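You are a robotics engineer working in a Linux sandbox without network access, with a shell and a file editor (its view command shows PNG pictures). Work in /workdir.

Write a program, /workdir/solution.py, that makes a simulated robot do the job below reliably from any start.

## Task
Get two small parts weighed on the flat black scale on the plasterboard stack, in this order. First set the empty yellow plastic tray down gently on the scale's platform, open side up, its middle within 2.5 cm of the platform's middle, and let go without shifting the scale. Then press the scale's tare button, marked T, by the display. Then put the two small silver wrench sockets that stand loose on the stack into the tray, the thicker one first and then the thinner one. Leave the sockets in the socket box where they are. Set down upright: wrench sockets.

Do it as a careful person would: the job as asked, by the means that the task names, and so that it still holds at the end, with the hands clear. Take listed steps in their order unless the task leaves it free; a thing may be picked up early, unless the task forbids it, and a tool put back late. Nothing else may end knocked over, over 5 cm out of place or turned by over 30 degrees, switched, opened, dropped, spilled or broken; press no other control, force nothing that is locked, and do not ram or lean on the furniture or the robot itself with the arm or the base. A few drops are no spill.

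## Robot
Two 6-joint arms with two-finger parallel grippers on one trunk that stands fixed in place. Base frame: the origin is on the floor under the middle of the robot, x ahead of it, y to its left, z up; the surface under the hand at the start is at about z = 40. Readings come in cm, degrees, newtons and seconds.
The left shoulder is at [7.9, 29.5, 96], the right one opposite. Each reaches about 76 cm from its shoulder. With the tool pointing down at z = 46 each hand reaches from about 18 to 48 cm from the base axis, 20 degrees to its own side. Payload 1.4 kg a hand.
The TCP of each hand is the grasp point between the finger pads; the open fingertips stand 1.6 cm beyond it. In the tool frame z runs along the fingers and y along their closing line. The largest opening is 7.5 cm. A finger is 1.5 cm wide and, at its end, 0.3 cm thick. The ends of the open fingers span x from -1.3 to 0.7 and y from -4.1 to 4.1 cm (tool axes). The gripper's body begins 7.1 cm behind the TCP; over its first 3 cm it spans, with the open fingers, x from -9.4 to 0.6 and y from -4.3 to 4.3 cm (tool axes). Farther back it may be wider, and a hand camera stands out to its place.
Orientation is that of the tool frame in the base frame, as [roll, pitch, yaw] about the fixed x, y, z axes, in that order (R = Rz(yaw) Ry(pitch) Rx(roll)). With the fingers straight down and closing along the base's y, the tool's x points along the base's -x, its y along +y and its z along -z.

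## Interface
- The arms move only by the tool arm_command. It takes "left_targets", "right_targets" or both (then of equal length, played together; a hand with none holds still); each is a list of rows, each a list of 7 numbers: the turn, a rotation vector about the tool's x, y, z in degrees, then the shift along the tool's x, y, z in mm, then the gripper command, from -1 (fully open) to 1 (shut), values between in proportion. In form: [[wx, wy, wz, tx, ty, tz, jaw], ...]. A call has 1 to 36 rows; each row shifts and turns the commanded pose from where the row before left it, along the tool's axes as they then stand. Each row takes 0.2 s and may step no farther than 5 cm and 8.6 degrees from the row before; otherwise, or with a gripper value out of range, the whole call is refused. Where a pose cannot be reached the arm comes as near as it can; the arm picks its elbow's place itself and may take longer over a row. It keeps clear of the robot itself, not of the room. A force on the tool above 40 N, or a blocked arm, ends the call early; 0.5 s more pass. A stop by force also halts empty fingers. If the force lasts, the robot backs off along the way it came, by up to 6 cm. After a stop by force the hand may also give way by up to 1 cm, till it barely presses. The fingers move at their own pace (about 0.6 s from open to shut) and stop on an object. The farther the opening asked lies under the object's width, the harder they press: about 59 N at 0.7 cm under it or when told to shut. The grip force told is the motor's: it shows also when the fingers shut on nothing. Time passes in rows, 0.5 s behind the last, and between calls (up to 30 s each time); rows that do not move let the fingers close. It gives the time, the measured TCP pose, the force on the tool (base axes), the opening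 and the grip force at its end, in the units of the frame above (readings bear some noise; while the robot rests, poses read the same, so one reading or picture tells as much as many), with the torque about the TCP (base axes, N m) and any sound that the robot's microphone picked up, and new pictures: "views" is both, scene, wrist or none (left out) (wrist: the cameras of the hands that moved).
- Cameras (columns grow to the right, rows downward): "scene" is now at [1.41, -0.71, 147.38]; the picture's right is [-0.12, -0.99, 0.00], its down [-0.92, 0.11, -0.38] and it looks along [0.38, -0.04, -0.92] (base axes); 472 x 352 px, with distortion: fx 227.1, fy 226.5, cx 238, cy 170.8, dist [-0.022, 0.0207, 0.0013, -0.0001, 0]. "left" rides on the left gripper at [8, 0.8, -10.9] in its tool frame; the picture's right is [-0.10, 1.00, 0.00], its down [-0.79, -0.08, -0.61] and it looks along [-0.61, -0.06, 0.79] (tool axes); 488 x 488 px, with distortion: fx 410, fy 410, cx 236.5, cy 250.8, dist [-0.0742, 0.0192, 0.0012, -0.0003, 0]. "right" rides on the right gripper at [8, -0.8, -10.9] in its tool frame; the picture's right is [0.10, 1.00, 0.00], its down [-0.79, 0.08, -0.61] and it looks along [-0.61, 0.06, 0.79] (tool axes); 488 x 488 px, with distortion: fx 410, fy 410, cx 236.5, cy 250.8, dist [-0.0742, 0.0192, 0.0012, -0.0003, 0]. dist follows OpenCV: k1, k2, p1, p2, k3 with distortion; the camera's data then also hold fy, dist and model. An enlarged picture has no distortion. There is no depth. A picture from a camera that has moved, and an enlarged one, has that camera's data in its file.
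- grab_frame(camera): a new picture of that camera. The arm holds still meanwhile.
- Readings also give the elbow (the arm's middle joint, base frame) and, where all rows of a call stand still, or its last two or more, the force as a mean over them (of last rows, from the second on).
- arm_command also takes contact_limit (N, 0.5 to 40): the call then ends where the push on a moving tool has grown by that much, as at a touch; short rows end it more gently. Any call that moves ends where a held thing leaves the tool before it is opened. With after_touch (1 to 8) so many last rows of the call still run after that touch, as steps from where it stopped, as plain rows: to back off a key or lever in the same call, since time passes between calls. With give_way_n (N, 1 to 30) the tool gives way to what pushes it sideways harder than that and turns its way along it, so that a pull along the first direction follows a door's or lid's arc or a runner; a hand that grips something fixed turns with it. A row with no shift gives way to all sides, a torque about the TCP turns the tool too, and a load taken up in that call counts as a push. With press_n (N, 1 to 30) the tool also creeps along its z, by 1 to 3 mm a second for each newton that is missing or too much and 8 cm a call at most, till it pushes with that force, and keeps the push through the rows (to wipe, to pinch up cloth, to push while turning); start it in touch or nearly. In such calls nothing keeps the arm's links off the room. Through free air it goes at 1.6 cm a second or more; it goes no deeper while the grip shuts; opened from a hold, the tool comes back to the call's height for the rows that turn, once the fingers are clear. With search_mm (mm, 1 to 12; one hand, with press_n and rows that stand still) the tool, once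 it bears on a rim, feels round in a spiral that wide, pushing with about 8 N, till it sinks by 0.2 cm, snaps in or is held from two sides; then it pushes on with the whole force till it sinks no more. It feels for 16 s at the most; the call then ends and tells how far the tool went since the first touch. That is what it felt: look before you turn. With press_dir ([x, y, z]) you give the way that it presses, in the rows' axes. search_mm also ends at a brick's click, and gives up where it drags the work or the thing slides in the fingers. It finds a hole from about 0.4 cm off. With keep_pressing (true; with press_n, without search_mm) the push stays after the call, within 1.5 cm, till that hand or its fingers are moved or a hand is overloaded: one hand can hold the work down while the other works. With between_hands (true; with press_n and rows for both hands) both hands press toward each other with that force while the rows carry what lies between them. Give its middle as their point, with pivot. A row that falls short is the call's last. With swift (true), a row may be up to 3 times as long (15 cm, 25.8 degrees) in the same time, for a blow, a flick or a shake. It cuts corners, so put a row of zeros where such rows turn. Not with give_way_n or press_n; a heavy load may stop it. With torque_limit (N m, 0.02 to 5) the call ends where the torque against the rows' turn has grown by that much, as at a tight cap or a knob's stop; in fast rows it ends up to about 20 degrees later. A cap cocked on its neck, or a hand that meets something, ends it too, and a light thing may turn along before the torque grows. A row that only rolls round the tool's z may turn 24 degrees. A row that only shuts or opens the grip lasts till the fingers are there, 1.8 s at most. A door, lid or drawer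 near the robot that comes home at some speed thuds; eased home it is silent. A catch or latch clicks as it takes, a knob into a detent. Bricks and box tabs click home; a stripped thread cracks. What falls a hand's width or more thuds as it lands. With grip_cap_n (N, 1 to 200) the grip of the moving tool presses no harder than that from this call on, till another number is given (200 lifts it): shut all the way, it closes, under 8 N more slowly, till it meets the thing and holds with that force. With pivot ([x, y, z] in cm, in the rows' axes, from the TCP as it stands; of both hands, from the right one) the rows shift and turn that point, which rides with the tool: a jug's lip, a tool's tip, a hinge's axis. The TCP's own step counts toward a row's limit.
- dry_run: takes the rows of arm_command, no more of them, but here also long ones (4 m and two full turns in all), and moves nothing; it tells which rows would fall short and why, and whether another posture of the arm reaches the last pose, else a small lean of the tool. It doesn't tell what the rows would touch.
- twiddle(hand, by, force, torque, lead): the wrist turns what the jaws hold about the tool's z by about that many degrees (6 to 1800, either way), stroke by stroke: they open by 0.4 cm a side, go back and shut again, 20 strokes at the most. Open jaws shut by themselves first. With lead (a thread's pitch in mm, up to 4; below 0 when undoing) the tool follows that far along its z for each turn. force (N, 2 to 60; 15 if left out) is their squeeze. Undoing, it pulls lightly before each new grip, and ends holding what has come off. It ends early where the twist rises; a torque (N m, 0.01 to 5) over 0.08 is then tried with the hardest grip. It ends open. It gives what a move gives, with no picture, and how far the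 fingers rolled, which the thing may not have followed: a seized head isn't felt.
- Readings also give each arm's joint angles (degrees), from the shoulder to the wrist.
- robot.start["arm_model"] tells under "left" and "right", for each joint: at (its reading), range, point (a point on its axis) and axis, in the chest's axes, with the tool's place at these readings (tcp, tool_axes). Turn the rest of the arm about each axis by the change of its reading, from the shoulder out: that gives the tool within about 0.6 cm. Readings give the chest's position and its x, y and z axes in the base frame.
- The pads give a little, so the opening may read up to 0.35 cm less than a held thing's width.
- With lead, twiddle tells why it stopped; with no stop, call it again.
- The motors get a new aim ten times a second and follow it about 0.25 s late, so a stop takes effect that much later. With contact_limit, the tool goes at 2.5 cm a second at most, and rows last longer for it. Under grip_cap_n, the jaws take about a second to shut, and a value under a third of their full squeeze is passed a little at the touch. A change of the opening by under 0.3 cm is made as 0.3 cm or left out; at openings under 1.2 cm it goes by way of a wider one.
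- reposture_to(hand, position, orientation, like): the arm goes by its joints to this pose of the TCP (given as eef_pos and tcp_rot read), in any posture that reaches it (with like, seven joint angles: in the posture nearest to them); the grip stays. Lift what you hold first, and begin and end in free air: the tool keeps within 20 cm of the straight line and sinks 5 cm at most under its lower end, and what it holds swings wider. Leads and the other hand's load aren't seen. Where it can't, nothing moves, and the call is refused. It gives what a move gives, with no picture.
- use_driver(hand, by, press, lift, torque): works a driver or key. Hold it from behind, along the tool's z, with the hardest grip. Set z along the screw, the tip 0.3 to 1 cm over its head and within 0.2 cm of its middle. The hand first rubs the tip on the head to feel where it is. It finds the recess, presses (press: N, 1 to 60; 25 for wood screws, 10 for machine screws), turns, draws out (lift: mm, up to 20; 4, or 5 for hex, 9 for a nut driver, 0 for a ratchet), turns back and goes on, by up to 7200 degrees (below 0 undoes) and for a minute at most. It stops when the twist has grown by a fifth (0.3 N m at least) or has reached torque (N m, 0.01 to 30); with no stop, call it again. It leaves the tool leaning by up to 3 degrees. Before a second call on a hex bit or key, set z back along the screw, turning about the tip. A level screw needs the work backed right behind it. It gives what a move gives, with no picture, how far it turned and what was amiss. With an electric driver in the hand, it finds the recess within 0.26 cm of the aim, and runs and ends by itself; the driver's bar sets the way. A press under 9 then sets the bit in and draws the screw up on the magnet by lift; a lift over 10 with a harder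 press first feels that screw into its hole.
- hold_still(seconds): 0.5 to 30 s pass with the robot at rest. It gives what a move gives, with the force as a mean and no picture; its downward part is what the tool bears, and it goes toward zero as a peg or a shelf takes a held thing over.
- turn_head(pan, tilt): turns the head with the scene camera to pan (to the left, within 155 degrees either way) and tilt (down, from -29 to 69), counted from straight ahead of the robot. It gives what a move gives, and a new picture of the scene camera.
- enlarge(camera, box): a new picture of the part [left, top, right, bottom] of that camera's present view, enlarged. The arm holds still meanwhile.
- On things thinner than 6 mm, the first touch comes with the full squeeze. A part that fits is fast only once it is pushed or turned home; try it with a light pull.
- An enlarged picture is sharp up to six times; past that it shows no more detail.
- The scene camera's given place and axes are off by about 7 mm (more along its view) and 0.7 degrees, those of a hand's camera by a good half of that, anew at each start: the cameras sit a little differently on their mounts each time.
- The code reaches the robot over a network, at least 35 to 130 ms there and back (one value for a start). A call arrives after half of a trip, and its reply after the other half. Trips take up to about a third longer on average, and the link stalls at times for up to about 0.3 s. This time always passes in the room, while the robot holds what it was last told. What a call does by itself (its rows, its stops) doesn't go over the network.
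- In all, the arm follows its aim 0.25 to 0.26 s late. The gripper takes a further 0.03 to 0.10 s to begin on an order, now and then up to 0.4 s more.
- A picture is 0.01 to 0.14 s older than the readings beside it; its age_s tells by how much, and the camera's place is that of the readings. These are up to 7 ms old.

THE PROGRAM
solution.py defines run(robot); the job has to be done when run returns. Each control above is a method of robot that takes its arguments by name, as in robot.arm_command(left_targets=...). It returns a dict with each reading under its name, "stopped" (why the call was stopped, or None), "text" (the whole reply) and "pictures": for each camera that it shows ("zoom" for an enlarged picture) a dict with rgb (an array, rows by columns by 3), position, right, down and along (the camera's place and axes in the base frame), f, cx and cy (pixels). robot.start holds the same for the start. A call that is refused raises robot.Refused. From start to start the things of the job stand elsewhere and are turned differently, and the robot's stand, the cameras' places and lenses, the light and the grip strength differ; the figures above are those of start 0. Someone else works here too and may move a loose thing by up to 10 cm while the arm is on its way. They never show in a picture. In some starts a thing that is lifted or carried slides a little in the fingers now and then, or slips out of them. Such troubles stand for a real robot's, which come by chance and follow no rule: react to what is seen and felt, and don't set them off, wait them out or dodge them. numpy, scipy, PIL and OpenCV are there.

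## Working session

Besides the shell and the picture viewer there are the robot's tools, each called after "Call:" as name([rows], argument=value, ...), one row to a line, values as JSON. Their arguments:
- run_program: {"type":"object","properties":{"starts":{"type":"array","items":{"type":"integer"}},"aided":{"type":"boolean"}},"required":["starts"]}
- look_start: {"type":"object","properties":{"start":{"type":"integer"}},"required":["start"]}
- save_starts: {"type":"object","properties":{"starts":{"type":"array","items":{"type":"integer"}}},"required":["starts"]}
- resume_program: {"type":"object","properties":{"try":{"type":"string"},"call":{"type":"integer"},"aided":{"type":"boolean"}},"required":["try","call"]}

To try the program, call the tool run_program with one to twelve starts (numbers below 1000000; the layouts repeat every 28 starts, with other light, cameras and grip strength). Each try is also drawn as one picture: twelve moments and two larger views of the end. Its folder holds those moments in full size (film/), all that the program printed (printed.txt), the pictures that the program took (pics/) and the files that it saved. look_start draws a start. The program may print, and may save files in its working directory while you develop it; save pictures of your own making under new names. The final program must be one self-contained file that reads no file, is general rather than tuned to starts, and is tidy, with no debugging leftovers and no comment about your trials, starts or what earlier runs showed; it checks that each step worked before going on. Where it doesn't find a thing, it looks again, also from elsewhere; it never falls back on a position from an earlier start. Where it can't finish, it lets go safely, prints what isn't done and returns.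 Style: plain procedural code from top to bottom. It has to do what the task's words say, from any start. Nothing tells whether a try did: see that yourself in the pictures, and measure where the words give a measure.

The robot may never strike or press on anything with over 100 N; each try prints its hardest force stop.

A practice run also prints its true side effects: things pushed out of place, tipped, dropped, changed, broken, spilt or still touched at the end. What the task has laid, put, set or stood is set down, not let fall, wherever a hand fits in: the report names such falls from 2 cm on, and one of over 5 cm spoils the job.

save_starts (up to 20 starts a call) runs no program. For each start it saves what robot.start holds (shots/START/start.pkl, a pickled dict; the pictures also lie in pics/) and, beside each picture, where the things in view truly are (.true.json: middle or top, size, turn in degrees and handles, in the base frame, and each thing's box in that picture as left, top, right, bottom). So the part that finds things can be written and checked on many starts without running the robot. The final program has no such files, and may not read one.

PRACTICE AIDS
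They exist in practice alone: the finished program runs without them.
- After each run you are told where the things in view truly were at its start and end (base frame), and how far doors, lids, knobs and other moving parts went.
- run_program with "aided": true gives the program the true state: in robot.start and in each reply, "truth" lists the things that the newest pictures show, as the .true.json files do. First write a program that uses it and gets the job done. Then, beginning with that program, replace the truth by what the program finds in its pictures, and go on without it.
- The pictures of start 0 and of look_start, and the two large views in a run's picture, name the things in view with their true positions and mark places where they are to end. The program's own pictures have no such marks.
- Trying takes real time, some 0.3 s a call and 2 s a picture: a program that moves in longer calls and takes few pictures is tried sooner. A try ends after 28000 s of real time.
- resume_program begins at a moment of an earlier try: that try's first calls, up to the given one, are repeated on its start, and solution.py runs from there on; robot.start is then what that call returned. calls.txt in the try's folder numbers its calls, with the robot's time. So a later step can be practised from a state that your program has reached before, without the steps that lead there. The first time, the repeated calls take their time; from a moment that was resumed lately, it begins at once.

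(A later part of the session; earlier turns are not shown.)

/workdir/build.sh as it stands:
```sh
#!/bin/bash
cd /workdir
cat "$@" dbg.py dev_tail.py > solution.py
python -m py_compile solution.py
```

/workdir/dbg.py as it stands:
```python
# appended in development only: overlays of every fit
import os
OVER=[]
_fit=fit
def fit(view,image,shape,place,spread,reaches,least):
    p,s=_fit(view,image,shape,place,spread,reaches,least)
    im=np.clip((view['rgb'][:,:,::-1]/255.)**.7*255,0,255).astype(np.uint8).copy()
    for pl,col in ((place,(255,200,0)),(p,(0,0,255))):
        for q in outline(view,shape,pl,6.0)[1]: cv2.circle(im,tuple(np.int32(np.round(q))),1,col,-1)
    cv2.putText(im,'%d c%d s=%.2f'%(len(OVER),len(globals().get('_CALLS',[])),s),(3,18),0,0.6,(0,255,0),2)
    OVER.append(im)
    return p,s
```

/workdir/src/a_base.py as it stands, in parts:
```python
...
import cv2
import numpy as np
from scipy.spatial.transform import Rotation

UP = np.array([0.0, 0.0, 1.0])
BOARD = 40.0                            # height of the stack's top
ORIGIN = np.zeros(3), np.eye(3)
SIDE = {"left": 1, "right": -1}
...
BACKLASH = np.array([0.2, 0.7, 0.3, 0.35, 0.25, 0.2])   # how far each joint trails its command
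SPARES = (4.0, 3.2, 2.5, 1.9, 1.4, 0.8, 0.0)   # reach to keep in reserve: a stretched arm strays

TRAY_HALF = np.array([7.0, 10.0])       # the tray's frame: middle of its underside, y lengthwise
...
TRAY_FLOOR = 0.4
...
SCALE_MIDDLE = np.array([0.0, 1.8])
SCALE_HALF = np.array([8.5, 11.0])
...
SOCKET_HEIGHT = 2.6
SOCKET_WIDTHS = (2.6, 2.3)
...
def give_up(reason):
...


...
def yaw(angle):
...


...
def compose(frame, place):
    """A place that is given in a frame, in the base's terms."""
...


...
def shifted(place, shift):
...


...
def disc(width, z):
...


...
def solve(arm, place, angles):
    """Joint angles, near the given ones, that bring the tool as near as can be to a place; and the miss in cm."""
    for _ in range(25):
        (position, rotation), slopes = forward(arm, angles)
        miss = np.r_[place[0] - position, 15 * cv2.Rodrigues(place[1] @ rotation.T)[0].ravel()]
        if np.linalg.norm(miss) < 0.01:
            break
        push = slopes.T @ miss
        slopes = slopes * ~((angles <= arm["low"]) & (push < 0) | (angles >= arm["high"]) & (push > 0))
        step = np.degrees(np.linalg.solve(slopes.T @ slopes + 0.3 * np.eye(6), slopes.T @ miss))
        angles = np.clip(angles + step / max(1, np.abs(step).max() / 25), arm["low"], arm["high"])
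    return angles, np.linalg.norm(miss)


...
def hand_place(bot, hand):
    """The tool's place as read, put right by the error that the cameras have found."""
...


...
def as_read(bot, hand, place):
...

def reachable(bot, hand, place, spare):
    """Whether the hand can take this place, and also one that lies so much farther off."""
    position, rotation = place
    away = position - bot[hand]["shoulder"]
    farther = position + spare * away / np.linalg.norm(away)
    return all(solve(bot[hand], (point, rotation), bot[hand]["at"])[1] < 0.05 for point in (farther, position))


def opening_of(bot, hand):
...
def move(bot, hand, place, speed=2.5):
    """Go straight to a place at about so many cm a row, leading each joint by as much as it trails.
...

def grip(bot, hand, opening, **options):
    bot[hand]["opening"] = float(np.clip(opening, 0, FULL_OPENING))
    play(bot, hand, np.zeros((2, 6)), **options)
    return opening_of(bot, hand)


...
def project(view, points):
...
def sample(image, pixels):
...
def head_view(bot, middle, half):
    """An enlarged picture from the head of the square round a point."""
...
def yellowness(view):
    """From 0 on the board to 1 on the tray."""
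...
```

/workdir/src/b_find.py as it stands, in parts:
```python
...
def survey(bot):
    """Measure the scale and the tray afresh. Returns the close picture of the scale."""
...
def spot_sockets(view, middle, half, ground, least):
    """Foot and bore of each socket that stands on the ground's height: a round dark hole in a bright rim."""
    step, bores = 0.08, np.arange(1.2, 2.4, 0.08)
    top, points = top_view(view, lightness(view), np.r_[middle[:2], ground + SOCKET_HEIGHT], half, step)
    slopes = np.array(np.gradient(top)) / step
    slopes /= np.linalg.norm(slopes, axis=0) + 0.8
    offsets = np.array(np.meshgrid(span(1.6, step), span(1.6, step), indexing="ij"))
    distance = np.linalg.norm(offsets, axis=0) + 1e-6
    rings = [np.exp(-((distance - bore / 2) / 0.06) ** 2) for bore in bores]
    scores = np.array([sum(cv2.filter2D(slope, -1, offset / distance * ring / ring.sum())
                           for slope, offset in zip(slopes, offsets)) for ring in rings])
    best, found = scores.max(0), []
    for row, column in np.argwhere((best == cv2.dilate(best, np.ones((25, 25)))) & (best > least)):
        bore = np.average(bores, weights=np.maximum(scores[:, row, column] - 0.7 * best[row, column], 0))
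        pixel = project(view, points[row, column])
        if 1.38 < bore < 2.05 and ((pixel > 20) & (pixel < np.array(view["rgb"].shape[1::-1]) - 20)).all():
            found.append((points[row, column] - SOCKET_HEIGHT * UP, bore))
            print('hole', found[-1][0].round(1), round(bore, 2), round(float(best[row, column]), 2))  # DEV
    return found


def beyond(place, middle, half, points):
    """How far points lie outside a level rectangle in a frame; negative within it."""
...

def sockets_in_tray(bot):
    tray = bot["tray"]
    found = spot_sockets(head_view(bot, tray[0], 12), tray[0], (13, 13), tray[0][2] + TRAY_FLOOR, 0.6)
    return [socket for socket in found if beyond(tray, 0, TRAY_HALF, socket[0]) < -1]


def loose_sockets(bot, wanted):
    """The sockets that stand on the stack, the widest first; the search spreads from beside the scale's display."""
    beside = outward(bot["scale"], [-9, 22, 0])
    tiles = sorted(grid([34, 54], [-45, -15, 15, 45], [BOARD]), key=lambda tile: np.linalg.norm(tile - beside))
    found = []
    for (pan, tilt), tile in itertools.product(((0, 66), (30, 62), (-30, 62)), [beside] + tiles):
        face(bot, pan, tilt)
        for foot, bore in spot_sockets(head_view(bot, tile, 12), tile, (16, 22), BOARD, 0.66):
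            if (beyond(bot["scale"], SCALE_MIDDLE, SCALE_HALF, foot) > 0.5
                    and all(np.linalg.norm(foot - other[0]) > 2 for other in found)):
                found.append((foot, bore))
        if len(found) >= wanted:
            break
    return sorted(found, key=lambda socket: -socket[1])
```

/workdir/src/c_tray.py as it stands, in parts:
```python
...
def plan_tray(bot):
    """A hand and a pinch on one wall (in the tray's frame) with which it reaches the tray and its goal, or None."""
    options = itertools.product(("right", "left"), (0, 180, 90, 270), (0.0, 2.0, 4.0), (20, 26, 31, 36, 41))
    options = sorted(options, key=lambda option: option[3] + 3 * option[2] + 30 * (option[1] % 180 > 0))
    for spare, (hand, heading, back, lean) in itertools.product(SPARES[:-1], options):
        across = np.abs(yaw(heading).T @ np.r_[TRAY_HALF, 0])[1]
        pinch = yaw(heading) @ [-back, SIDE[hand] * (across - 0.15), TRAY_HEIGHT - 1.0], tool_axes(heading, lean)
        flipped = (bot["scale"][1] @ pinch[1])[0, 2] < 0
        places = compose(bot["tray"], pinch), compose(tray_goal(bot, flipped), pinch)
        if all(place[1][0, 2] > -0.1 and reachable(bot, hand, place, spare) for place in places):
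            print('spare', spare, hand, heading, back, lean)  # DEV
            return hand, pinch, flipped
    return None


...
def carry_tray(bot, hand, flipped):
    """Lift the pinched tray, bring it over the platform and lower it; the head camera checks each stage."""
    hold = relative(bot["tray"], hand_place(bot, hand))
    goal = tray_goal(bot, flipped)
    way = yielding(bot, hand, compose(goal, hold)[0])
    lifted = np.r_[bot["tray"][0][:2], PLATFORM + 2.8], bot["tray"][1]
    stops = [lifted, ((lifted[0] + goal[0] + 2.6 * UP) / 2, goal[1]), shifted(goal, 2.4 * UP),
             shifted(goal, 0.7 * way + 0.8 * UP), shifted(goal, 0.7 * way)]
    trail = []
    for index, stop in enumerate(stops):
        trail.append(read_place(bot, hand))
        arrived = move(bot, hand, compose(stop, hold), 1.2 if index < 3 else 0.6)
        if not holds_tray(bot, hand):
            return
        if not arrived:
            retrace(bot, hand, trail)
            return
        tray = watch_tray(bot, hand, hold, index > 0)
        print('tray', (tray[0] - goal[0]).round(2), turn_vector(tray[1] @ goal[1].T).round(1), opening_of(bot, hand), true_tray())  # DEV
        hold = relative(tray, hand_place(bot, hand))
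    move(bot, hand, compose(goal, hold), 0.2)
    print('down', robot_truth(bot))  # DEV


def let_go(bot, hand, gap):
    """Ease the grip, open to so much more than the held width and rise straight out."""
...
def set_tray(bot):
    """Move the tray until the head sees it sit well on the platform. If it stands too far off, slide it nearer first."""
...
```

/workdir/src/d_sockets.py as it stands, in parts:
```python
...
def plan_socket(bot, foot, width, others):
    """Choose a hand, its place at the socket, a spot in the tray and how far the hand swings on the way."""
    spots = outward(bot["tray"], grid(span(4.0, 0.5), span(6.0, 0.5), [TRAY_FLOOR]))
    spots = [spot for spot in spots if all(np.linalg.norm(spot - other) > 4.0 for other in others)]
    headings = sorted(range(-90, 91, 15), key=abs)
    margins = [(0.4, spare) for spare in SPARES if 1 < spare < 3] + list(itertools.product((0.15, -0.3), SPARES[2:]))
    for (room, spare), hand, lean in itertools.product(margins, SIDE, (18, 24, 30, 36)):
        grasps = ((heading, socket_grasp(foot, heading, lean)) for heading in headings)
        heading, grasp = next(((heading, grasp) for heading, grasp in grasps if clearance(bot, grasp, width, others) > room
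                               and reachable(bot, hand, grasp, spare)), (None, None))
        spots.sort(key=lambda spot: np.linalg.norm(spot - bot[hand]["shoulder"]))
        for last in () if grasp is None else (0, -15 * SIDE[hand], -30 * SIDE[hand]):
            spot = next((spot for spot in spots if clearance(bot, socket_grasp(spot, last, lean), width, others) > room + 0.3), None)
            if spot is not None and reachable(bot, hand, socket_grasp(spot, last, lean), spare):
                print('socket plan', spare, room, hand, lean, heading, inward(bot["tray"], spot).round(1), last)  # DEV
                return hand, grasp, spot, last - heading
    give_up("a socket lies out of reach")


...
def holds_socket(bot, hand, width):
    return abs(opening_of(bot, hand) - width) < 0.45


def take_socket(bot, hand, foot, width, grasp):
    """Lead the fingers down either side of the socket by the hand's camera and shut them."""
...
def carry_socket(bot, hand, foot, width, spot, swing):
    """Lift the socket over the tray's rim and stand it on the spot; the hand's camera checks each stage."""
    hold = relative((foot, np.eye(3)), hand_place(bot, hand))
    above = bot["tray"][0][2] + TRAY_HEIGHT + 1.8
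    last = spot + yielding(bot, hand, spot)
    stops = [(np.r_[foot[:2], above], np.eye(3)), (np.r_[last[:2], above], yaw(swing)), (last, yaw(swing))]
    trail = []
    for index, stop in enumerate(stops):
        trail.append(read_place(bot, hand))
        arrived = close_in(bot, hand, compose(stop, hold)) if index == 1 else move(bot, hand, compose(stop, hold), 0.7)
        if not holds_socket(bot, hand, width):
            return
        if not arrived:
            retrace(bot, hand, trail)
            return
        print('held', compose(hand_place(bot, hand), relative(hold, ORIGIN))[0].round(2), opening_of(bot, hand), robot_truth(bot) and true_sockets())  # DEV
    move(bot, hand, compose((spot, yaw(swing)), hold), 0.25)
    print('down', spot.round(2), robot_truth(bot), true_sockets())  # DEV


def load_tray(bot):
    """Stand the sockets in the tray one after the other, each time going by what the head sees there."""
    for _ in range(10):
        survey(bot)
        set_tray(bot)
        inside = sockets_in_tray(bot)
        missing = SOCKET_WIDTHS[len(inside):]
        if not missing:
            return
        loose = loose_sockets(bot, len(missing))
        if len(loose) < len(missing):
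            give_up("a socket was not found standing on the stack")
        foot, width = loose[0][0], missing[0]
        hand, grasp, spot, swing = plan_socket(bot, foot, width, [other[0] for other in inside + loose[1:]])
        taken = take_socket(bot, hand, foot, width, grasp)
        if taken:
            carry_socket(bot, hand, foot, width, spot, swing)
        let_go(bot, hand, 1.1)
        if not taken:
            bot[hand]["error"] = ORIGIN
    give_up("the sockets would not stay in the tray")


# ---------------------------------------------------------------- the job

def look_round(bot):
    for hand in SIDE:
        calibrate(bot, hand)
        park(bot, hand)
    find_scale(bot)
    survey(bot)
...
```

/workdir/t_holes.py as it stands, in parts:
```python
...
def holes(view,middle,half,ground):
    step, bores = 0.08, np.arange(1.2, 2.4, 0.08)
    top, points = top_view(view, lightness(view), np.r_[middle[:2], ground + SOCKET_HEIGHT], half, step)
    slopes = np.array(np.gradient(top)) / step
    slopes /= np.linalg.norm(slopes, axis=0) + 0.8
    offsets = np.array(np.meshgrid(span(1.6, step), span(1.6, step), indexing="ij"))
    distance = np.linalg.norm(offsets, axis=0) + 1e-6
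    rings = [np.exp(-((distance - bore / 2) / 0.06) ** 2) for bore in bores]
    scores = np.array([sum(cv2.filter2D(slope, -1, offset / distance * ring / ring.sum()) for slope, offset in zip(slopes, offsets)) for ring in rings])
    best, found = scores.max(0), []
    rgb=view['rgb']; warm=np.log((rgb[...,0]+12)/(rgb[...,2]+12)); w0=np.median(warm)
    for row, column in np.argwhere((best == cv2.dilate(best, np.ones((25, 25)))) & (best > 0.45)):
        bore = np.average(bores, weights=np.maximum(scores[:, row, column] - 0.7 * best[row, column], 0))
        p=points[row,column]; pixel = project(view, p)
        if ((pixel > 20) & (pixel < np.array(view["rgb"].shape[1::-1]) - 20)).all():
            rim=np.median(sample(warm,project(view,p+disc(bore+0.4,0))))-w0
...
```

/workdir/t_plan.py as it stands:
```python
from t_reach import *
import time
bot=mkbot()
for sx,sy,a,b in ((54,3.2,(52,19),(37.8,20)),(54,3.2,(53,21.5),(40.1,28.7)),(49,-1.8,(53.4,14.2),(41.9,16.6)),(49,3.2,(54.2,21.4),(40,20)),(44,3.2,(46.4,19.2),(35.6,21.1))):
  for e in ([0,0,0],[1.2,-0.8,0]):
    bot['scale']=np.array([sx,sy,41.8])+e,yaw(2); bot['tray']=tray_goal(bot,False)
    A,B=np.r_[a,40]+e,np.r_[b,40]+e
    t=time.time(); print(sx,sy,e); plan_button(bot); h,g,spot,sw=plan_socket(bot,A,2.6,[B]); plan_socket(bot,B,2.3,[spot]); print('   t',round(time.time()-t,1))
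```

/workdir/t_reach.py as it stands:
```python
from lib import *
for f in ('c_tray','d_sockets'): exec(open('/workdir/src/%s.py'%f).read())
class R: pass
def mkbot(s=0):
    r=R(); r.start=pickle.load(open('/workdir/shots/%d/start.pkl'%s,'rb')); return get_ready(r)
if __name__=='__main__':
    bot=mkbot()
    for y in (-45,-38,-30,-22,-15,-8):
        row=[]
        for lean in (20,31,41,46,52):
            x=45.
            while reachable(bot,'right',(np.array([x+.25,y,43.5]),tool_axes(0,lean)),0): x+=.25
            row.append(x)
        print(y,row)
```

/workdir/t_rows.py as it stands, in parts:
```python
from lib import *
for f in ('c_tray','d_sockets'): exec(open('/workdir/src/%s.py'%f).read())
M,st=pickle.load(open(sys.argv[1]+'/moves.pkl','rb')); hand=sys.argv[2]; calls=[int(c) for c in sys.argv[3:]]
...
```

View /workdir/v/a.png

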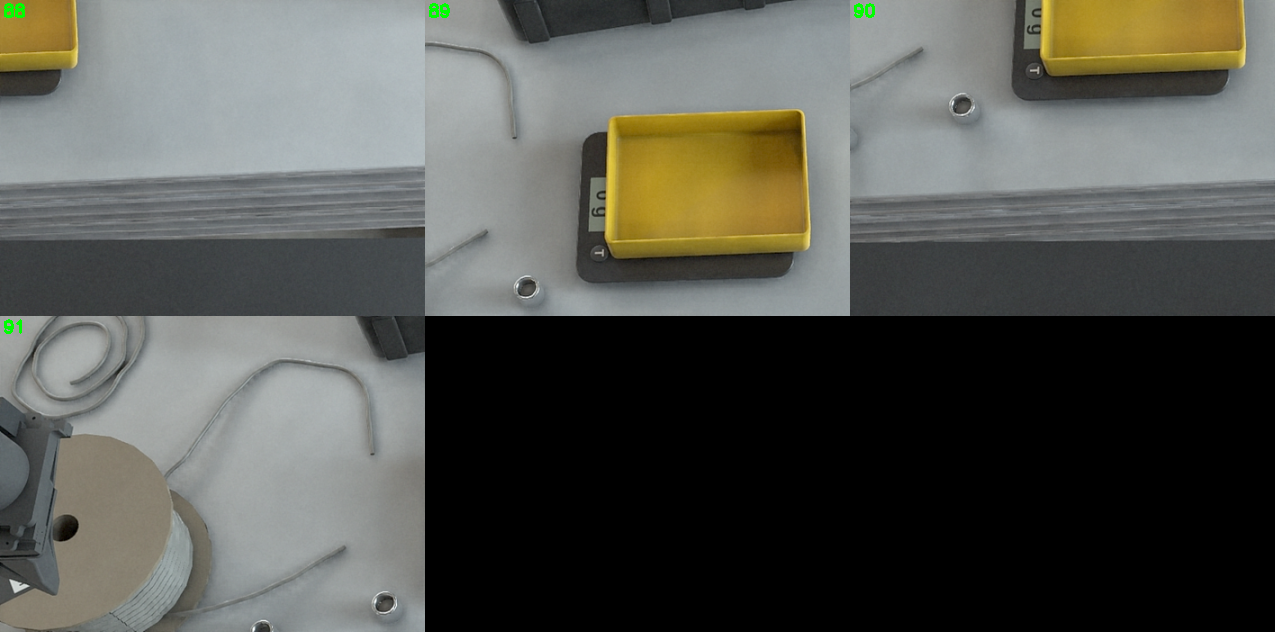

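```bash
cd /workdir && cp -r src src_028 && python - <<'E'
def sub(p,a,b):
    s=open(p).read(); assert s.count(a)==1,(p,a,s.count(a)); open(p,'w').write(s.replace(a,b))
A,B,C,D=['src/%s.py'%n for n in ('a_base','b_find','c_tray','d_sockets')]
sub(A,"import numpy as np\nfrom scipy","import numpy as np\nfrom scipy.optimize import lsq_linear\nfrom scipy")
sub(A,'''        if np.linalg.norm(miss) < 0.01:
            break
        push = slopes.T @ miss
        slopes = slopes * ~((angles <= arm["low"]) & (push < 0) | (angles >= arm["high"]) & (push > 0))
        step = np.degrees(np.linalg.solve(slopes.T @ slopes + 0.3 * np.eye(6), slopes.T @ miss))
        angles = np.clip(angles + step / max(1, np.abs(step).max() / 25), arm["low"], arm["high"])
''','''        room = np.radians(np.clip([arm["low"] - angles, arm["high"] - angles], -25, 25))
        step = lsq_linear(np.r_[slopes, np.eye(6)], np.r_[miss, np.zeros(6)], room, method="bvls").x
        angles = angles + np.degrees(step)
        if np.abs(step).max() < 2e-4:
            break
''')
sub(A,'''    """Whether the hand can take this place, and also one that lies so much farther off."""
    position, rotation = place
    away = position - bot[hand]["shoulder"]
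    farther = position + spare * away / np.linalg.norm(away)
    return all(solve(bot[hand], (point, rotation), bot[hand]["at"])[1] < 0.05 for point in (farther, position))
''','''    """Whether the hand can take this place with so much reach to spare, or, below zero, to lack."""
    arm, goal = bot[hand], as_read(bot, hand, place)
    away = goal[0] - arm["shoulder"]
    return all(solve(arm, shifted(goal, extra * away / np.linalg.norm(away)), arm["at"])[1] < 0.05
               for extra in (spare, min(spare, 0)))
''')
sub(A,"SPARES = (4.0, 3.2, 2.5, 1.9, 1.4, 0.8, 0.0)   # reach","SPARES = (4.0, 3.2, 2.5, 1.9, 1.4, 0.8, 0.0, -1.0)   # reach")
sub(A,'''def grip(bot, hand''','''def lower(bot, hand, place, speed):
    """Go down to a place, and once more if the arm has stopped well above it."""
    move(bot, hand, place, speed)
    if hand_place(bot, hand)[0][2] > place[0][2] + 1.0:
        move(bot, hand, place, speed)


def grip(bot, hand''')
sub(C,"itertools.product(SPARES[:-1], options)","itertools.product(SPARES[:-2], options)")
sub(C,"    move(bot, hand, compose(goal, hold), 0.2)","    lower(bot, hand, compose(goal, hold), 0.2)")
sub(D,"    move(bot, hand, compose((spot, yaw(swing)), hold), 0.25)","    lower(bot, hand, compose((spot, yaw(swing)), hold), 0.25)")
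sub(D,'''    margins = [(0.4, spare) for spare in SPARES if 1 < spare < 3] + list(itertools.product((0.15, -0.3), SPARES[2:]))
    for (room, spare), hand, lean in itertools.product(margins, SIDE, (18, 24, 30, 36)):''',
'''    margins = [(spare, room) for rooms in ((0.4, 0.15), (-0.3,)) for spare in SPARES[1:] for room in rooms]
    for (spare, room), hand, lean in itertools.product(margins, SIDE, (18, 24, 30, 36, 41)):''')
# detection
sub(B,'''        if 1.38 < bore < 2.05 and ((pixel''','''        if ((pixel''')
sub(B,'''def sockets_in_tray(bot):
    tray = bot["tray"]
    found = spot_sockets(head_view(bot, tray[0], 12), tray[0], (13, 13), tray[0][2] + TRAY_FLOOR, 0.6)
    return [socket for socket in found if beyond(tray, 0, TRAY_HALF, socket[0]) < -1]
''','''def round_mouth(view, image, foot, width):
    """The image's median on a circle at the height of a socket's mouth."""
    return np.median(sample(image, project(view, foot + disc(width, SOCKET_HEIGHT))))


def sockets_in_tray(bot):
    """The feet of the sockets that stand in the tray."""
    tray, view = bot["tray"], head_view(bot, bot["tray"][0], 12)
    return [foot for foot, _ in spot_sockets(view, tray[0], (13, 13), tray[0][2] + TRAY_FLOOR, 0.55)
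            if beyond(tray, 0, TRAY_HALF, foot) < -1 and round_mouth(view, yellowness(view), foot, 1.6) < 0.4]
''')
sub(B,'''    """The sockets that stand on the stack, the widest first; the search spreads from beside the scale's display."""''',
'''    """The feet of the sockets on the bare board, the widest bore first; the search spreads from beside the scale."""''')
sub(B,'''        for foot, bore in spot_sockets(head_view(bot, tile, 12), tile, (16, 22), BOARD, 0.66):
            if (beyond(bot["scale"], SCALE_MIDDLE, SCALE_HALF, foot) > 0.5
                    and all(np.linalg.norm(foot - other[0]) > 2 for other in found)):
''','''        view = head_view(bot, tile, 12)
        warmth = np.log((view["rgb"][..., 0] + 12) / (view["rgb"][..., 2] + 12))
        for foot, bore in spot_sockets(view, tile, (16, 22), BOARD, 0.66):
            if (1.33 < bore < 2.05 and round_mouth(view, warmth, foot, 4.5) < np.median(warmth) + 0.19
                    and beyond(bot["scale"], SCALE_MIDDLE, SCALE_HALF, foot) > 0.5
                    and all(np.linalg.norm(foot - other[0]) > 2 for other in found)):
''')
sub(B,"    return sorted(found, key=lambda socket: -socket[1])","    return [foot for foot, _ in sorted(found, key=lambda socket: -socket[1])]")
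s=open(D).read(); i=s.index('def load_tray'); j=s.index('# ---------------------------------------------------------------- the job')
s=s[:i]+'''def load_tray(bot):
    """Stand the sockets in the tray one after the other, each time going by what the head sees there.

    A socket that feels thinner in the grip than the one that is due is left standing for later.
    """
    felt = []
    for _ in range(10):
        survey(bot)
        set_tray(bot)
        inside = sockets_in_tray(bot)
        missing = SOCKET_WIDTHS[len(inside):]
        if not missing:
            return
        loose = loose_sockets(bot, len(missing))
        if len(loose) < len(missing):
            continue
        widths = [min([width for place, width in felt if np.linalg.norm(place - foot) < 2], default=np.inf) for foot in loose]
        foot, width = loose.pop(np.argmax(widths)), missing[0]
        hand, grasp, spot, swing = plan_socket(bot, foot, width, inside + loose)
        if not take_socket(bot, hand, foot, width, grasp):
            bot[hand]["error"] = ORIGIN
        elif opening_of(bot, hand) < width - 0.31 and max(widths) == np.inf:
            felt.append((foot, opening_of(bot, hand)))
        else:
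            carry_socket(bot, hand, foot, width, spot, swing)
        let_go(bot, hand, 1.1)
    give_up("a socket was not found standing, or would not stay in the tray")


'''+s[j:]
open(D,'w').write(s)
sub(D,"    return abs(opening_of(bot, hand) - width) < 0.45","    return abs(opening_of(bot, hand) - width) < 0.6")
E
grep -n "holds_socket" src/*.py; timeout 500 python t_plan.py 2>&1 | tail -40
```

```text
src/d_sockets.py:46:def holds_socket(bot, hand, width):
src/d_sockets.py:73:    return holds_socket(bot, hand, width)
src/d_sockets.py:86:        if not holds_socket(bot, hand, width):
54 3.2 [0, 0, 0]
button plan 4.0 27 left
socket plan 2.5 0.4 left 36 0 [-3.5  5.5  0.4] 0
socket plan 1.9 0.15 left 41 0 [-3.   0.5  0.4] -15
   t 5.3
54 3.2 [1.2, -0.8, 0]
button plan 3.2 27 left
socket plan 1.9 0.4 left 36 -15 [-3.5  5.5  0.4] 0
socket plan 0.8 0.15 left 36 0 [-4.   1.5  0.4] 0
   t 9.8
49 -1.8 [0, 0, 0]
button plan 4.0 21 left
socket plan 1.4 0.4 left 36 -15 [-3.5  5.5  0.4] 0
socket plan 2.5 0.4 left 36 0 [0.5 5.  0.4] -30
   t 6.7
49 -1.8 [1.2, -0.8, 0]
button plan 4.0 27 left
socket plan 0.8 0.4 left 41 -15 [-2.   4.5  0.4] 0
socket plan 1.4 0.15 left 41 0 [-3.   0.5  0.4] -15
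   t 11.9
49 3.2 [0, 0, 0]
button plan 4.0 15 left
socket plan 1.9 0.4 left 36 0 [-3.5  5.5  0.4] 0
socket plan 3.2 0.4 left 30 0 [-3.5  1.   0.4] 0
   t 3.4
49 3.2 [1.2, -0.8, 0]
button plan 4.0 21 left
socket plan 1.4 0.4 left 41 -15 [-2.   4.5  0.4] 0
socket plan 3.2 0.15 left 36 0 [-4.   1.   0.4] 0
   t 5.8
44 3.2 [0, 0, 0]
button plan 4.0 15 left
socket plan 3.2 0.4 left 18 0 [-4.   5.5  0.4] 0
socket plan 3.2 0.4 left 18 0 [-4.   1.   0.4] 0
   t 0.0
44 3.2 [1.2, -0.8, 0]
button plan 4.0 15 left
socket plan 3.2 0.4 left 24 0 [-4.   5.5  0.4] 0
socket plan 3.2 0.4 left 18 0 [-4.   1.   0.4] 0
   t 0.1
```

```bash
cd /workdir && python - <<'E'
def sub(p,a,b):
    s=open(p).read(); assert s.count(a)==1,(p,a,s.count(a)); open(p,'w').write(s.replace(a,b))
D='src/d_sockets.py'
sub(D,"    felt = []\n","    felt, searches = [], 0\n")
sub(D,"""        if len(loose) < len(missing):
            continue
""","""        if len(loose) < len(missing):
            searches += 1
            if searches > 1:
                give_up("a socket was not found standing on the stack")
            continue
""")
sub(D,'give_up("a socket was not found standing, or would not stay in the tray")','give_up("the sockets would not stay in the tray")')
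E
cat > src/x_swap.py <<'E'

_loose = loose_sockets
def loose_sockets(bot, wanted):
    found = _loose(bot, wanted)
    return found[::-1] if int(abs(bot["robot"].start["left_eef_pos"][0]) * 100) % 2 else found
E
./build.sh src/a_base.py src/b_find.py src/c_tray.py src/d_sockets.py src/x_swap.py
```

```text
(no output)
```

Call:
run_program(starts=[130,15,80,150,158,164,155,166], aided=true)

```text
start 130: the program ran to its end; ended at 193 s after 119 calls; force stops 0; side effects: none; picture: runs/029_start130/film.png
truly, at the start (base frame, cm): tees tray middle [54.1, -19.8, 42.2], turned -178.0 degrees; mixing scale pan top [54.1, 3.2, 41.8], turned -178.0 degrees; mixing scale tare button middle [48.3, 13.4, 41.9], slid to -0.0 (shut 0.0, open 0.2); wrench socket middle [47.8, 19.3, 41.3], turned -21.0 degrees; tees tray top [54.1, -19.8, 40.3], turned -178.0 degrees; wrench socket middle [39.4, 21.5, 41.3], turned -110.0 degrees; mixing scale middle [54.0, 5.0, 40.9], turned -178.0 degrees; battery pack middle [58.4, -57.9, 43.8], turned -176.0 degrees; grey wire offcut middle [57.9, 37.7, 40.7]; twin and earth drum middle [49.2, 49.0, 45.5], turned -150.0 degrees
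truly, at the end (base frame, cm): tees tray middle [53.5, 1.7, 44.0], turned -178.0 degrees; mixing scale pan top [54.1, 3.2, 41.8], turned -178.0 degrees; mixing scale tare button middle [48.3, 13.4, 41.9], slid to -0.0 (shut 0.0, open 0.2); wrench socket middle [50.1, 7.1, 43.5], turned -37.0 degrees; tees tray top [53.5, 1.7, 42.1], turned -178.0 degrees; wrench socket middle [49.9, 2.2, 43.5], turned -118.0 degrees; twin and earth drum middle [49.2, 49.0, 45.5], turned -150.0 degrees; battery pack middle [58.4, -57.9, 43.8], turned -176.0 degrees; grey wire offcut middle [57.9, 37.7, 40.7]
truly, parts that move: mixing scale tare button slides from 0 (shut) to 2 (open) mm: -0 at the start, -0 to 2 on the way, -0 at the end; angle grinder switch slides from 0 (shut) to 12 (open) mm: 0 at the start, 0 to 0 on the way, 0 at the end; bare grinder spindle turns from 0 (shut) to 360 (open) degrees: -0 at the start, -0 to -0 on the way, -0 at the end; black tool case lid turns from 0 (shut) to 105 (open) degrees: -0 at the start, -0 to -0 on the way, -0 at the end

start 15: the program ran to its end; ended at 169 s after 110 calls; force stops 0; side effects: none; picture: runs/029_start15/film.png
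truly, at the start (base frame, cm): tees tray middle [55.7, -30.9, 42.2], turned -178.0 degrees; mixing scale pan top [49.0, -1.8, 41.8], turned -178.0 degrees; mixing scale tare button middle [43.3, 8.4, 41.9], slid to -0.0 (shut 0.0, open 0.2); wrench socket middle [53.4, 14.2, 41.3], turned -164.0 degrees; tees tray top [55.7, -30.9, 40.3], turned -178.0 degrees; wrench socket middle [41.9, 16.6, 41.3], turned 154.0 degrees; mixing scale middle [49.0, 0.0, 40.9], turned -178.0 degrees; grey wire offcut middle [52.9, 32.7, 40.7]; twin and earth drum middle [44.2, 44.0, 45.5], turned -150.0 degrees
truly, at the end (base frame, cm): tees tray middle [49.1, -3.3, 44.0], turned -179.0 degrees; mixing scale pan top [49.0, -1.8, 41.8], turned -178.0 degrees; mixing scale tare button middle [43.3, 8.4, 41.9], slid to -0.0 (shut 0.0, open 0.2); wrench socket middle [46.7, 2.1, 43.5], turned -135.0 degrees; tees tray top [49.1, -3.3, 42.1], turned -179.0 degrees; wrench socket middle [46.1, -1.9, 43.5], turned 124.0 degrees; twin and earth drum middle [44.2, 44.0, 45.5], turned -150.0 degrees; battery pack middle [53.4, -62.9, 43.8], turned -176.0 degrees; grey wire offcut middle [52.9, 32.7, 40.7]
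truly, parts that move: mixing scale tare button slides from 0 (shut) to 2 (open) mm: -0 at the start, -0 to 2 on the way, -0 at the end; angle grinder switch slides from 0 (shut) to 12 (open) mm: 0 at the start, 0 to 0 on the way, 0 at the end; bare grinder spindle turns from 0 (shut) to 360 (open) degrees: -0 at the start, -0 to -0 on the way, -0 at the end; black tool case lid turns from 0 (shut) to 105 (open) degrees: -0 at the start, -0 to -0 on the way, -0 at the end; black tool case handle turns from 0 (shut) to 90 (open) degrees: -0 at the start, -0 to -0 on the way, -0 at the end

start 80: the program ran to its end; ended at 130 s after 73 calls; force stops 0; side effects: none; picture: runs/029_start80/film.png
truly, at the start (base frame, cm): tees tray middle [48.7, -23.6, 42.2], turned -178.0 degrees; mixing scale pan top [54.0, 3.2, 41.8], turned -178.0 degrees; mixing scale tare button middle [48.3, 13.4, 41.9], slid to -0.0 (shut 0.0, open 0.2); wrench socket middle [53.0, 21.5, 41.3], turned 99.0 degrees; tees tray top [48.7, -23.6, 40.3], turned -178.0 degrees; wrench socket middle [40.1, 28.7, 41.3], turned 47.0 degrees; mixing scale middle [54.0, 5.0, 40.9], turned -178.0 degrees; battery pack middle [58.4, -57.9, 43.8], turned -176.0 degrees; grey wire offcut middle [57.9, 37.7, 40.7]; twin and earth drum middle [49.2, 49.0, 45.5], turned -150.0 degrees
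truly, at the end (base frame, cm): tees tray middle [48.7, -23.6, 42.2], turned -178.0 degrees; mixing scale pan top [54.0, 3.2, 41.8], turned -178.0 degrees; mixing scale tare button middle [48.3, 13.4, 41.9], slid to -0.0 (shut 0.0, open 0.2); wrench socket middle [53.0, 21.5, 41.3], turned 99.0 degrees; tees tray top [48.7, -23.6, 40.3], turned -178.0 degrees; wrench socket middle [40.1, 28.7, 41.3], turned 47.0 degrees; twin and earth drum middle [49.2, 49.0, 45.5], turned -150.0 degrees; battery pack middle [58.4, -57.9, 43.8], turned -176.0 degrees; grey wire offcut middle [57.9, 37.7, 40.7]
truly, parts that move: mixing scale tare button slides from 0 (shut) to 2 (open) mm: -0 at the start, -0 to -0 on the way, -0 at the end; angle grinder switch slides from 0 (shut) to 12 (open) mm: 0 at the start, 0 to 0 on the way, 0 at the end

start 150: the program ran to its end; ended at 172 s after 108 calls; force stops 0; side effects: none; picture: runs/029_start150/film.png
truly, at the start (base frame, cm): tees tray middle [58.7, -26.8, 42.2], turned -178.0 degrees; mixing scale pan top [54.1, 3.2, 41.8], turned -178.0 degrees; mixing scale tare button middle [48.3, 13.4, 41.9], slid to -0.0 (shut 0.0, open 0.2); wrench socket middle [52.0, 19.0, 41.3], turned 180.0 degrees; tees tray top [58.7, -26.8, 40.3], turned -178.0 degrees; wrench socket middle [37.8, 20.0, 41.3], turned 58.0 degrees; mixing scale middle [54.0, 5.0, 40.9], turned -178.0 degrees; battery pack middle [58.4, -57.9, 43.8], turned -176.0 degrees; grey wire offcut middle [57.9, 37.7, 40.7]; twin and earth drum middle [49.2, 49.0, 45.5], turned -150.0 degrees
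truly, at the end (base frame, cm): tees tray middle [53.1, 1.8, 44.0], turned -178.0 degrees; mixing scale pan top [54.1, 3.2, 41.8], turned -178.0 degrees; mixing scale tare button middle [48.3, 13.4, 41.9], slid to -0.0 (shut 0.0, open 0.2); wrench socket middle [50.0, 7.2, 43.5], turned 179.0 degrees; tees tray top [53.1, 1.8, 42.1], turned -178.0 degrees; wrench socket middle [50.2, 2.5, 43.5], turned 43.0 degrees; twin and earth drum middle [49.2, 49.0, 45.5], turned -150.0 degrees; battery pack middle [58.4, -57.9, 43.8], turned -176.0 degrees; grey wire offcut middle [57.9, 37.7, 40.7]
truly, parts that move: mixing scale tare button slides from 0 (shut) to 2 (open) mm: -0 at the start, -0 to 2 on the way, -0 at the end; angle grinder switch slides from 0 (shut) to 12 (open) mm: 0 at the start, 0 to 0 on the way, 0 at the end; black tool case lid turns from 0 (shut) to 105 (open) degrees: -0 at the start, -0 to -0 on the way, -0 at the end

start 158: the program ran to its end; ended at 238 s after 139 calls; force stops 0; side effects: none; picture: runs/029_start158/film.png
truly, at the start (base frame, cm): tees tray middle [54.1, -19.8, 42.2], turned -178.0 degrees; mixing scale pan top [54.0, 3.2, 41.8], turned -178.0 degrees; mixing scale tare button middle [48.3, 13.4, 41.9], slid to -0.0 (shut 0.0, open 0.2); wrench socket middle [47.8, 19.3, 41.3], turned -21.0 degrees; tees tray top [54.1, -19.8, 40.3], turned -178.0 degrees; wrench socket middle [39.4, 21.5, 41.3], turned -110.0 degrees; mixing scale middle [54.0, 5.0, 40.9], turned -178.0 degrees; grey wire offcut middle [57.9, 37.7, 40.7]; battery pack middle [58.4, -57.9, 43.8], turned -176.0 degrees; twin and earth drum middle [49.2, 49.0, 45.5], turned -150.0 degrees
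truly, at the end (base frame, cm): tees tray middle [53.8, 1.9, 44.0], turned -180.0 degrees; mixing scale pan top [54.0, 3.2, 41.8], turned -178.0 degrees; mixing scale tare button middle [48.3, 13.4, 41.9], slid to -0.0 (shut 0.0, open 0.2); wrench socket middle [50.9, 7.7, 43.5], turned -53.0 degrees; tees tray top [53.8, 1.9, 42.1], turned -180.0 degrees; wrench socket middle [51.2, 3.1, 43.5], turned -124.0 degrees; twin and earth drum middle [49.2, 49.0, 45.5], turned -150.0 degrees; battery pack middle [58.4, -57.9, 43.8], turned -176.0 degrees; grey wire offcut middle [57.9, 37.7, 40.7]
truly, parts that move: mixing scale tare button slides from 0 (shut) to 2 (open) mm: -0 at the start, -0 to 2 on the way, -0 at the end; bare grinder spindle turns from 0 (shut) to 360 (open) degrees: -0 at the start, -0 to -0 on the way, -0 at the end; angle grinder switch slides from 0 (shut) to 12 (open) mm: 0 at the start, 0 to 0 on the way, 0 at the end; black tool case lid turns from 0 (shut) to 105 (open) degrees: -0 at the start, -0 to -0 on the way, -0 at the end; black tool case handle turns from 0 (shut) to 90 (open) degrees: -0 at the start, -0 to -0 on the way, -0 at the end

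start 164: the program ran to its end; ended at 351 s after 229 calls; force stops 0; side effects: none; picture: runs/029_start164/film.png
truly, at the start (base frame, cm): tees tray middle [48.7, -23.6, 42.2], turned -178.0 degrees; mixing scale pan top [54.1, 3.2, 41.8], turned -178.0 degrees; mixing scale tare button middle [48.3, 13.4, 41.9], slid to -0.0 (shut 0.0, open 0.2); wrench socket middle [53.0, 21.5, 41.3], turned 99.0 degrees; tees tray top [48.7, -23.6, 40.3], turned -178.0 degrees; wrench socket middle [40.1, 28.7, 41.3], turned 47.0 degrees; mixing scale middle [54.0, 5.0, 40.9], turned -178.0 degrees; grey wire offcut middle [57.9, 37.7, 40.7]; twin and earth drum middle [49.2, 49.0, 45.5], turned -150.0 degrees
truly, at the end (base frame, cm): tees tray middle [53.9, 1.9, 44.0], turned -178.0 degrees; mixing scale pan top [54.1, 3.2, 41.8], turned -178.0 degrees; mixing scale tare button middle [48.3, 13.4, 41.9], slid to -0.0 (shut 0.0, open 0.2); wrench socket middle [53.0, 21.5, 41.3], turned 99.0 degrees; tees tray top [53.9, 1.9, 42.1], turned -178.0 degrees; wrench socket middle [40.9, 28.6, 41.3], turned 43.0 degrees; twin and earth drum middle [49.2, 49.0, 45.5], turned -150.0 degrees; battery pack middle [58.4, -57.9, 43.8], turned -176.0 degrees; grey wire offcut middle [57.9, 37.7, 40.7]
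truly, parts that move: mixing scale tare button slides from 0 (shut) to 2 (open) mm: -0 at the start, -0 to 2 on the way, -0 at the end; angle grinder switch slides from 0 (shut) to 12 (open) mm: 0 at the start, 0 to 0 on the way, 0 at the end; bare grinder spindle turns from 0 (shut) to 360 (open) degrees: -0 at the start, -0 to -0 on the way, -0 at the end; black tool case lid turns from 0 (shut) to 105 (open) degrees: -0 at the start, -0 to -0 on the way, -0 at the end

start 155: the program ran to its end; ended at 184 s after 126 calls; force stops 0; side effects: none; picture: runs/029_start155/film.png
truly, at the start (base frame, cm): tees tray middle [55.7, -30.9, 42.2], turned -178.0 degrees; mixing scale pan top [49.0, -1.8, 41.8], turned -178.0 degrees; mixing scale tare button middle [43.3, 8.4, 41.9], slid to -0.0 (shut 0.0, open 0.2); wrench socket middle [53.4, 14.2, 41.3], turned -164.0 degrees; tees tray top [55.7, -30.9, 40.3], turned -178.0 degrees; wrench socket middle [41.9, 16.6, 41.3], turned 154.0 degrees; mixing scale middle [49.0, 0.0, 40.9], turned -178.0 degrees; grey wire offcut middle [52.9, 32.7, 40.7]; twin and earth drum middle [44.2, 44.0, 45.5], turned -150.0 degrees
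truly, at the end (base frame, cm): tees tray middle [48.8, -2.9, 44.0], turned -179.0 degrees; mixing scale pan top [49.0, -1.8, 41.8], turned -178.0 degrees; mixing scale tare button middle [43.3, 8.4, 41.9], slid to -0.0 (shut 0.0, open 0.2); wrench socket middle [45.5, 2.4, 43.5], turned -135.0 degrees; tees tray top [48.8, -2.9, 42.1], turned -179.0 degrees; wrench socket middle [49.8, 2.5, 43.5], turned 124.0 degrees; twin and earth drum middle [44.2, 44.0, 45.5], turned -150.0 degrees; grey wire offcut middle [52.9, 32.7, 40.7]; battery pack middle [53.4, -62.9, 43.8], turned -176.0 degrees
truly, parts that move: mixing scale tare button slides from 0 (shut) to 2 (open) mm: -0 at the start, -0 to 2 on the way, -0 at the end; angle grinder switch slides from 0 (shut) to 12 (open) mm: 0 at the start, 0 to 0 on the way, 0 at the end; bare grinder spindle turns from 0 (shut) to 360 (open) degrees: -0 at the start, -0 to -0 on the way, -0 at the end; black tool case lid turns from 0 (shut) to 105 (open) degrees: -0 at the start, -0 to -0 on the way, -0 at the end; black tool case handle turns from 0 (shut) to 90 (open) degrees: -0 at the start, -0 to -0 on the way, -0 at the end

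start 166: the program ran to its end; ended at 159 s after 116 calls; force stops 0; side effects: none; picture: runs/029_start166/film.png
truly, at the start (base frame, cm): tees tray middle [47.3, -30.5, 42.2], turned -178.0 degrees; mixing scale pan top [49.0, 3.2, 41.8], turned -178.0 degrees; mixing scale tare button middle [43.3, 13.4, 41.9], slid to -0.0 (shut 0.0, open 0.2); wrench socket middle [54.2, 21.4, 41.3], turned -159.0 degrees; tees tray top [47.3, -30.5, 40.3], turned -178.0 degrees; wrench socket middle [36.1, 27.0, 41.3], turned 46.0 degrees; mixing scale middle [49.0, 5.0, 40.9], turned -178.0 degrees; grey wire offcut middle [52.9, 37.7, 40.7]; twin and earth drum middle [44.2, 49.0, 45.5], turned -150.0 degrees
truly, at the end (base frame, cm): tees tray middle [49.4, 2.3, 44.0], turned -178.0 degrees; mixing scale pan top [49.0, 3.2, 41.8], turned -178.0 degrees; mixing scale tare button middle [43.3, 13.4, 41.9], slid to -0.0 (shut 0.0, open 0.2); wrench socket middle [45.7, 7.6, 43.5], turned -160.0 degrees; tees tray top [49.4, 2.3, 42.1], turned -178.0 degrees; wrench socket middle [45.1, 3.2, 43.5], turned 45.0 degrees; twin and earth drum middle [44.2, 49.0, 45.5], turned -150.0 degrees; battery pack middle [53.4, -57.9, 43.8], turned -176.0 degrees; grey wire offcut middle [52.9, 37.7, 40.7]
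truly, parts that move: mixing scale tare button slides from 0 (shut) to 2 (open) mm: -0 at the start, -0 to 2 on the way, -0 at the end; bare grinder spindle turns from 0 (shut) to 360 (open) degrees: -0 at the start, -0 to -0 on the way, -0 at the end; black tool case lid turns from 0 (shut) to 105 (open) degrees: -0 at the start, -0 to -0 on the way, -0 at the end; black tool case handle turns from 0 (shut) to 90 (open) degrees: -0 at the start, -0 to -0 on the way, -0 at the end
```

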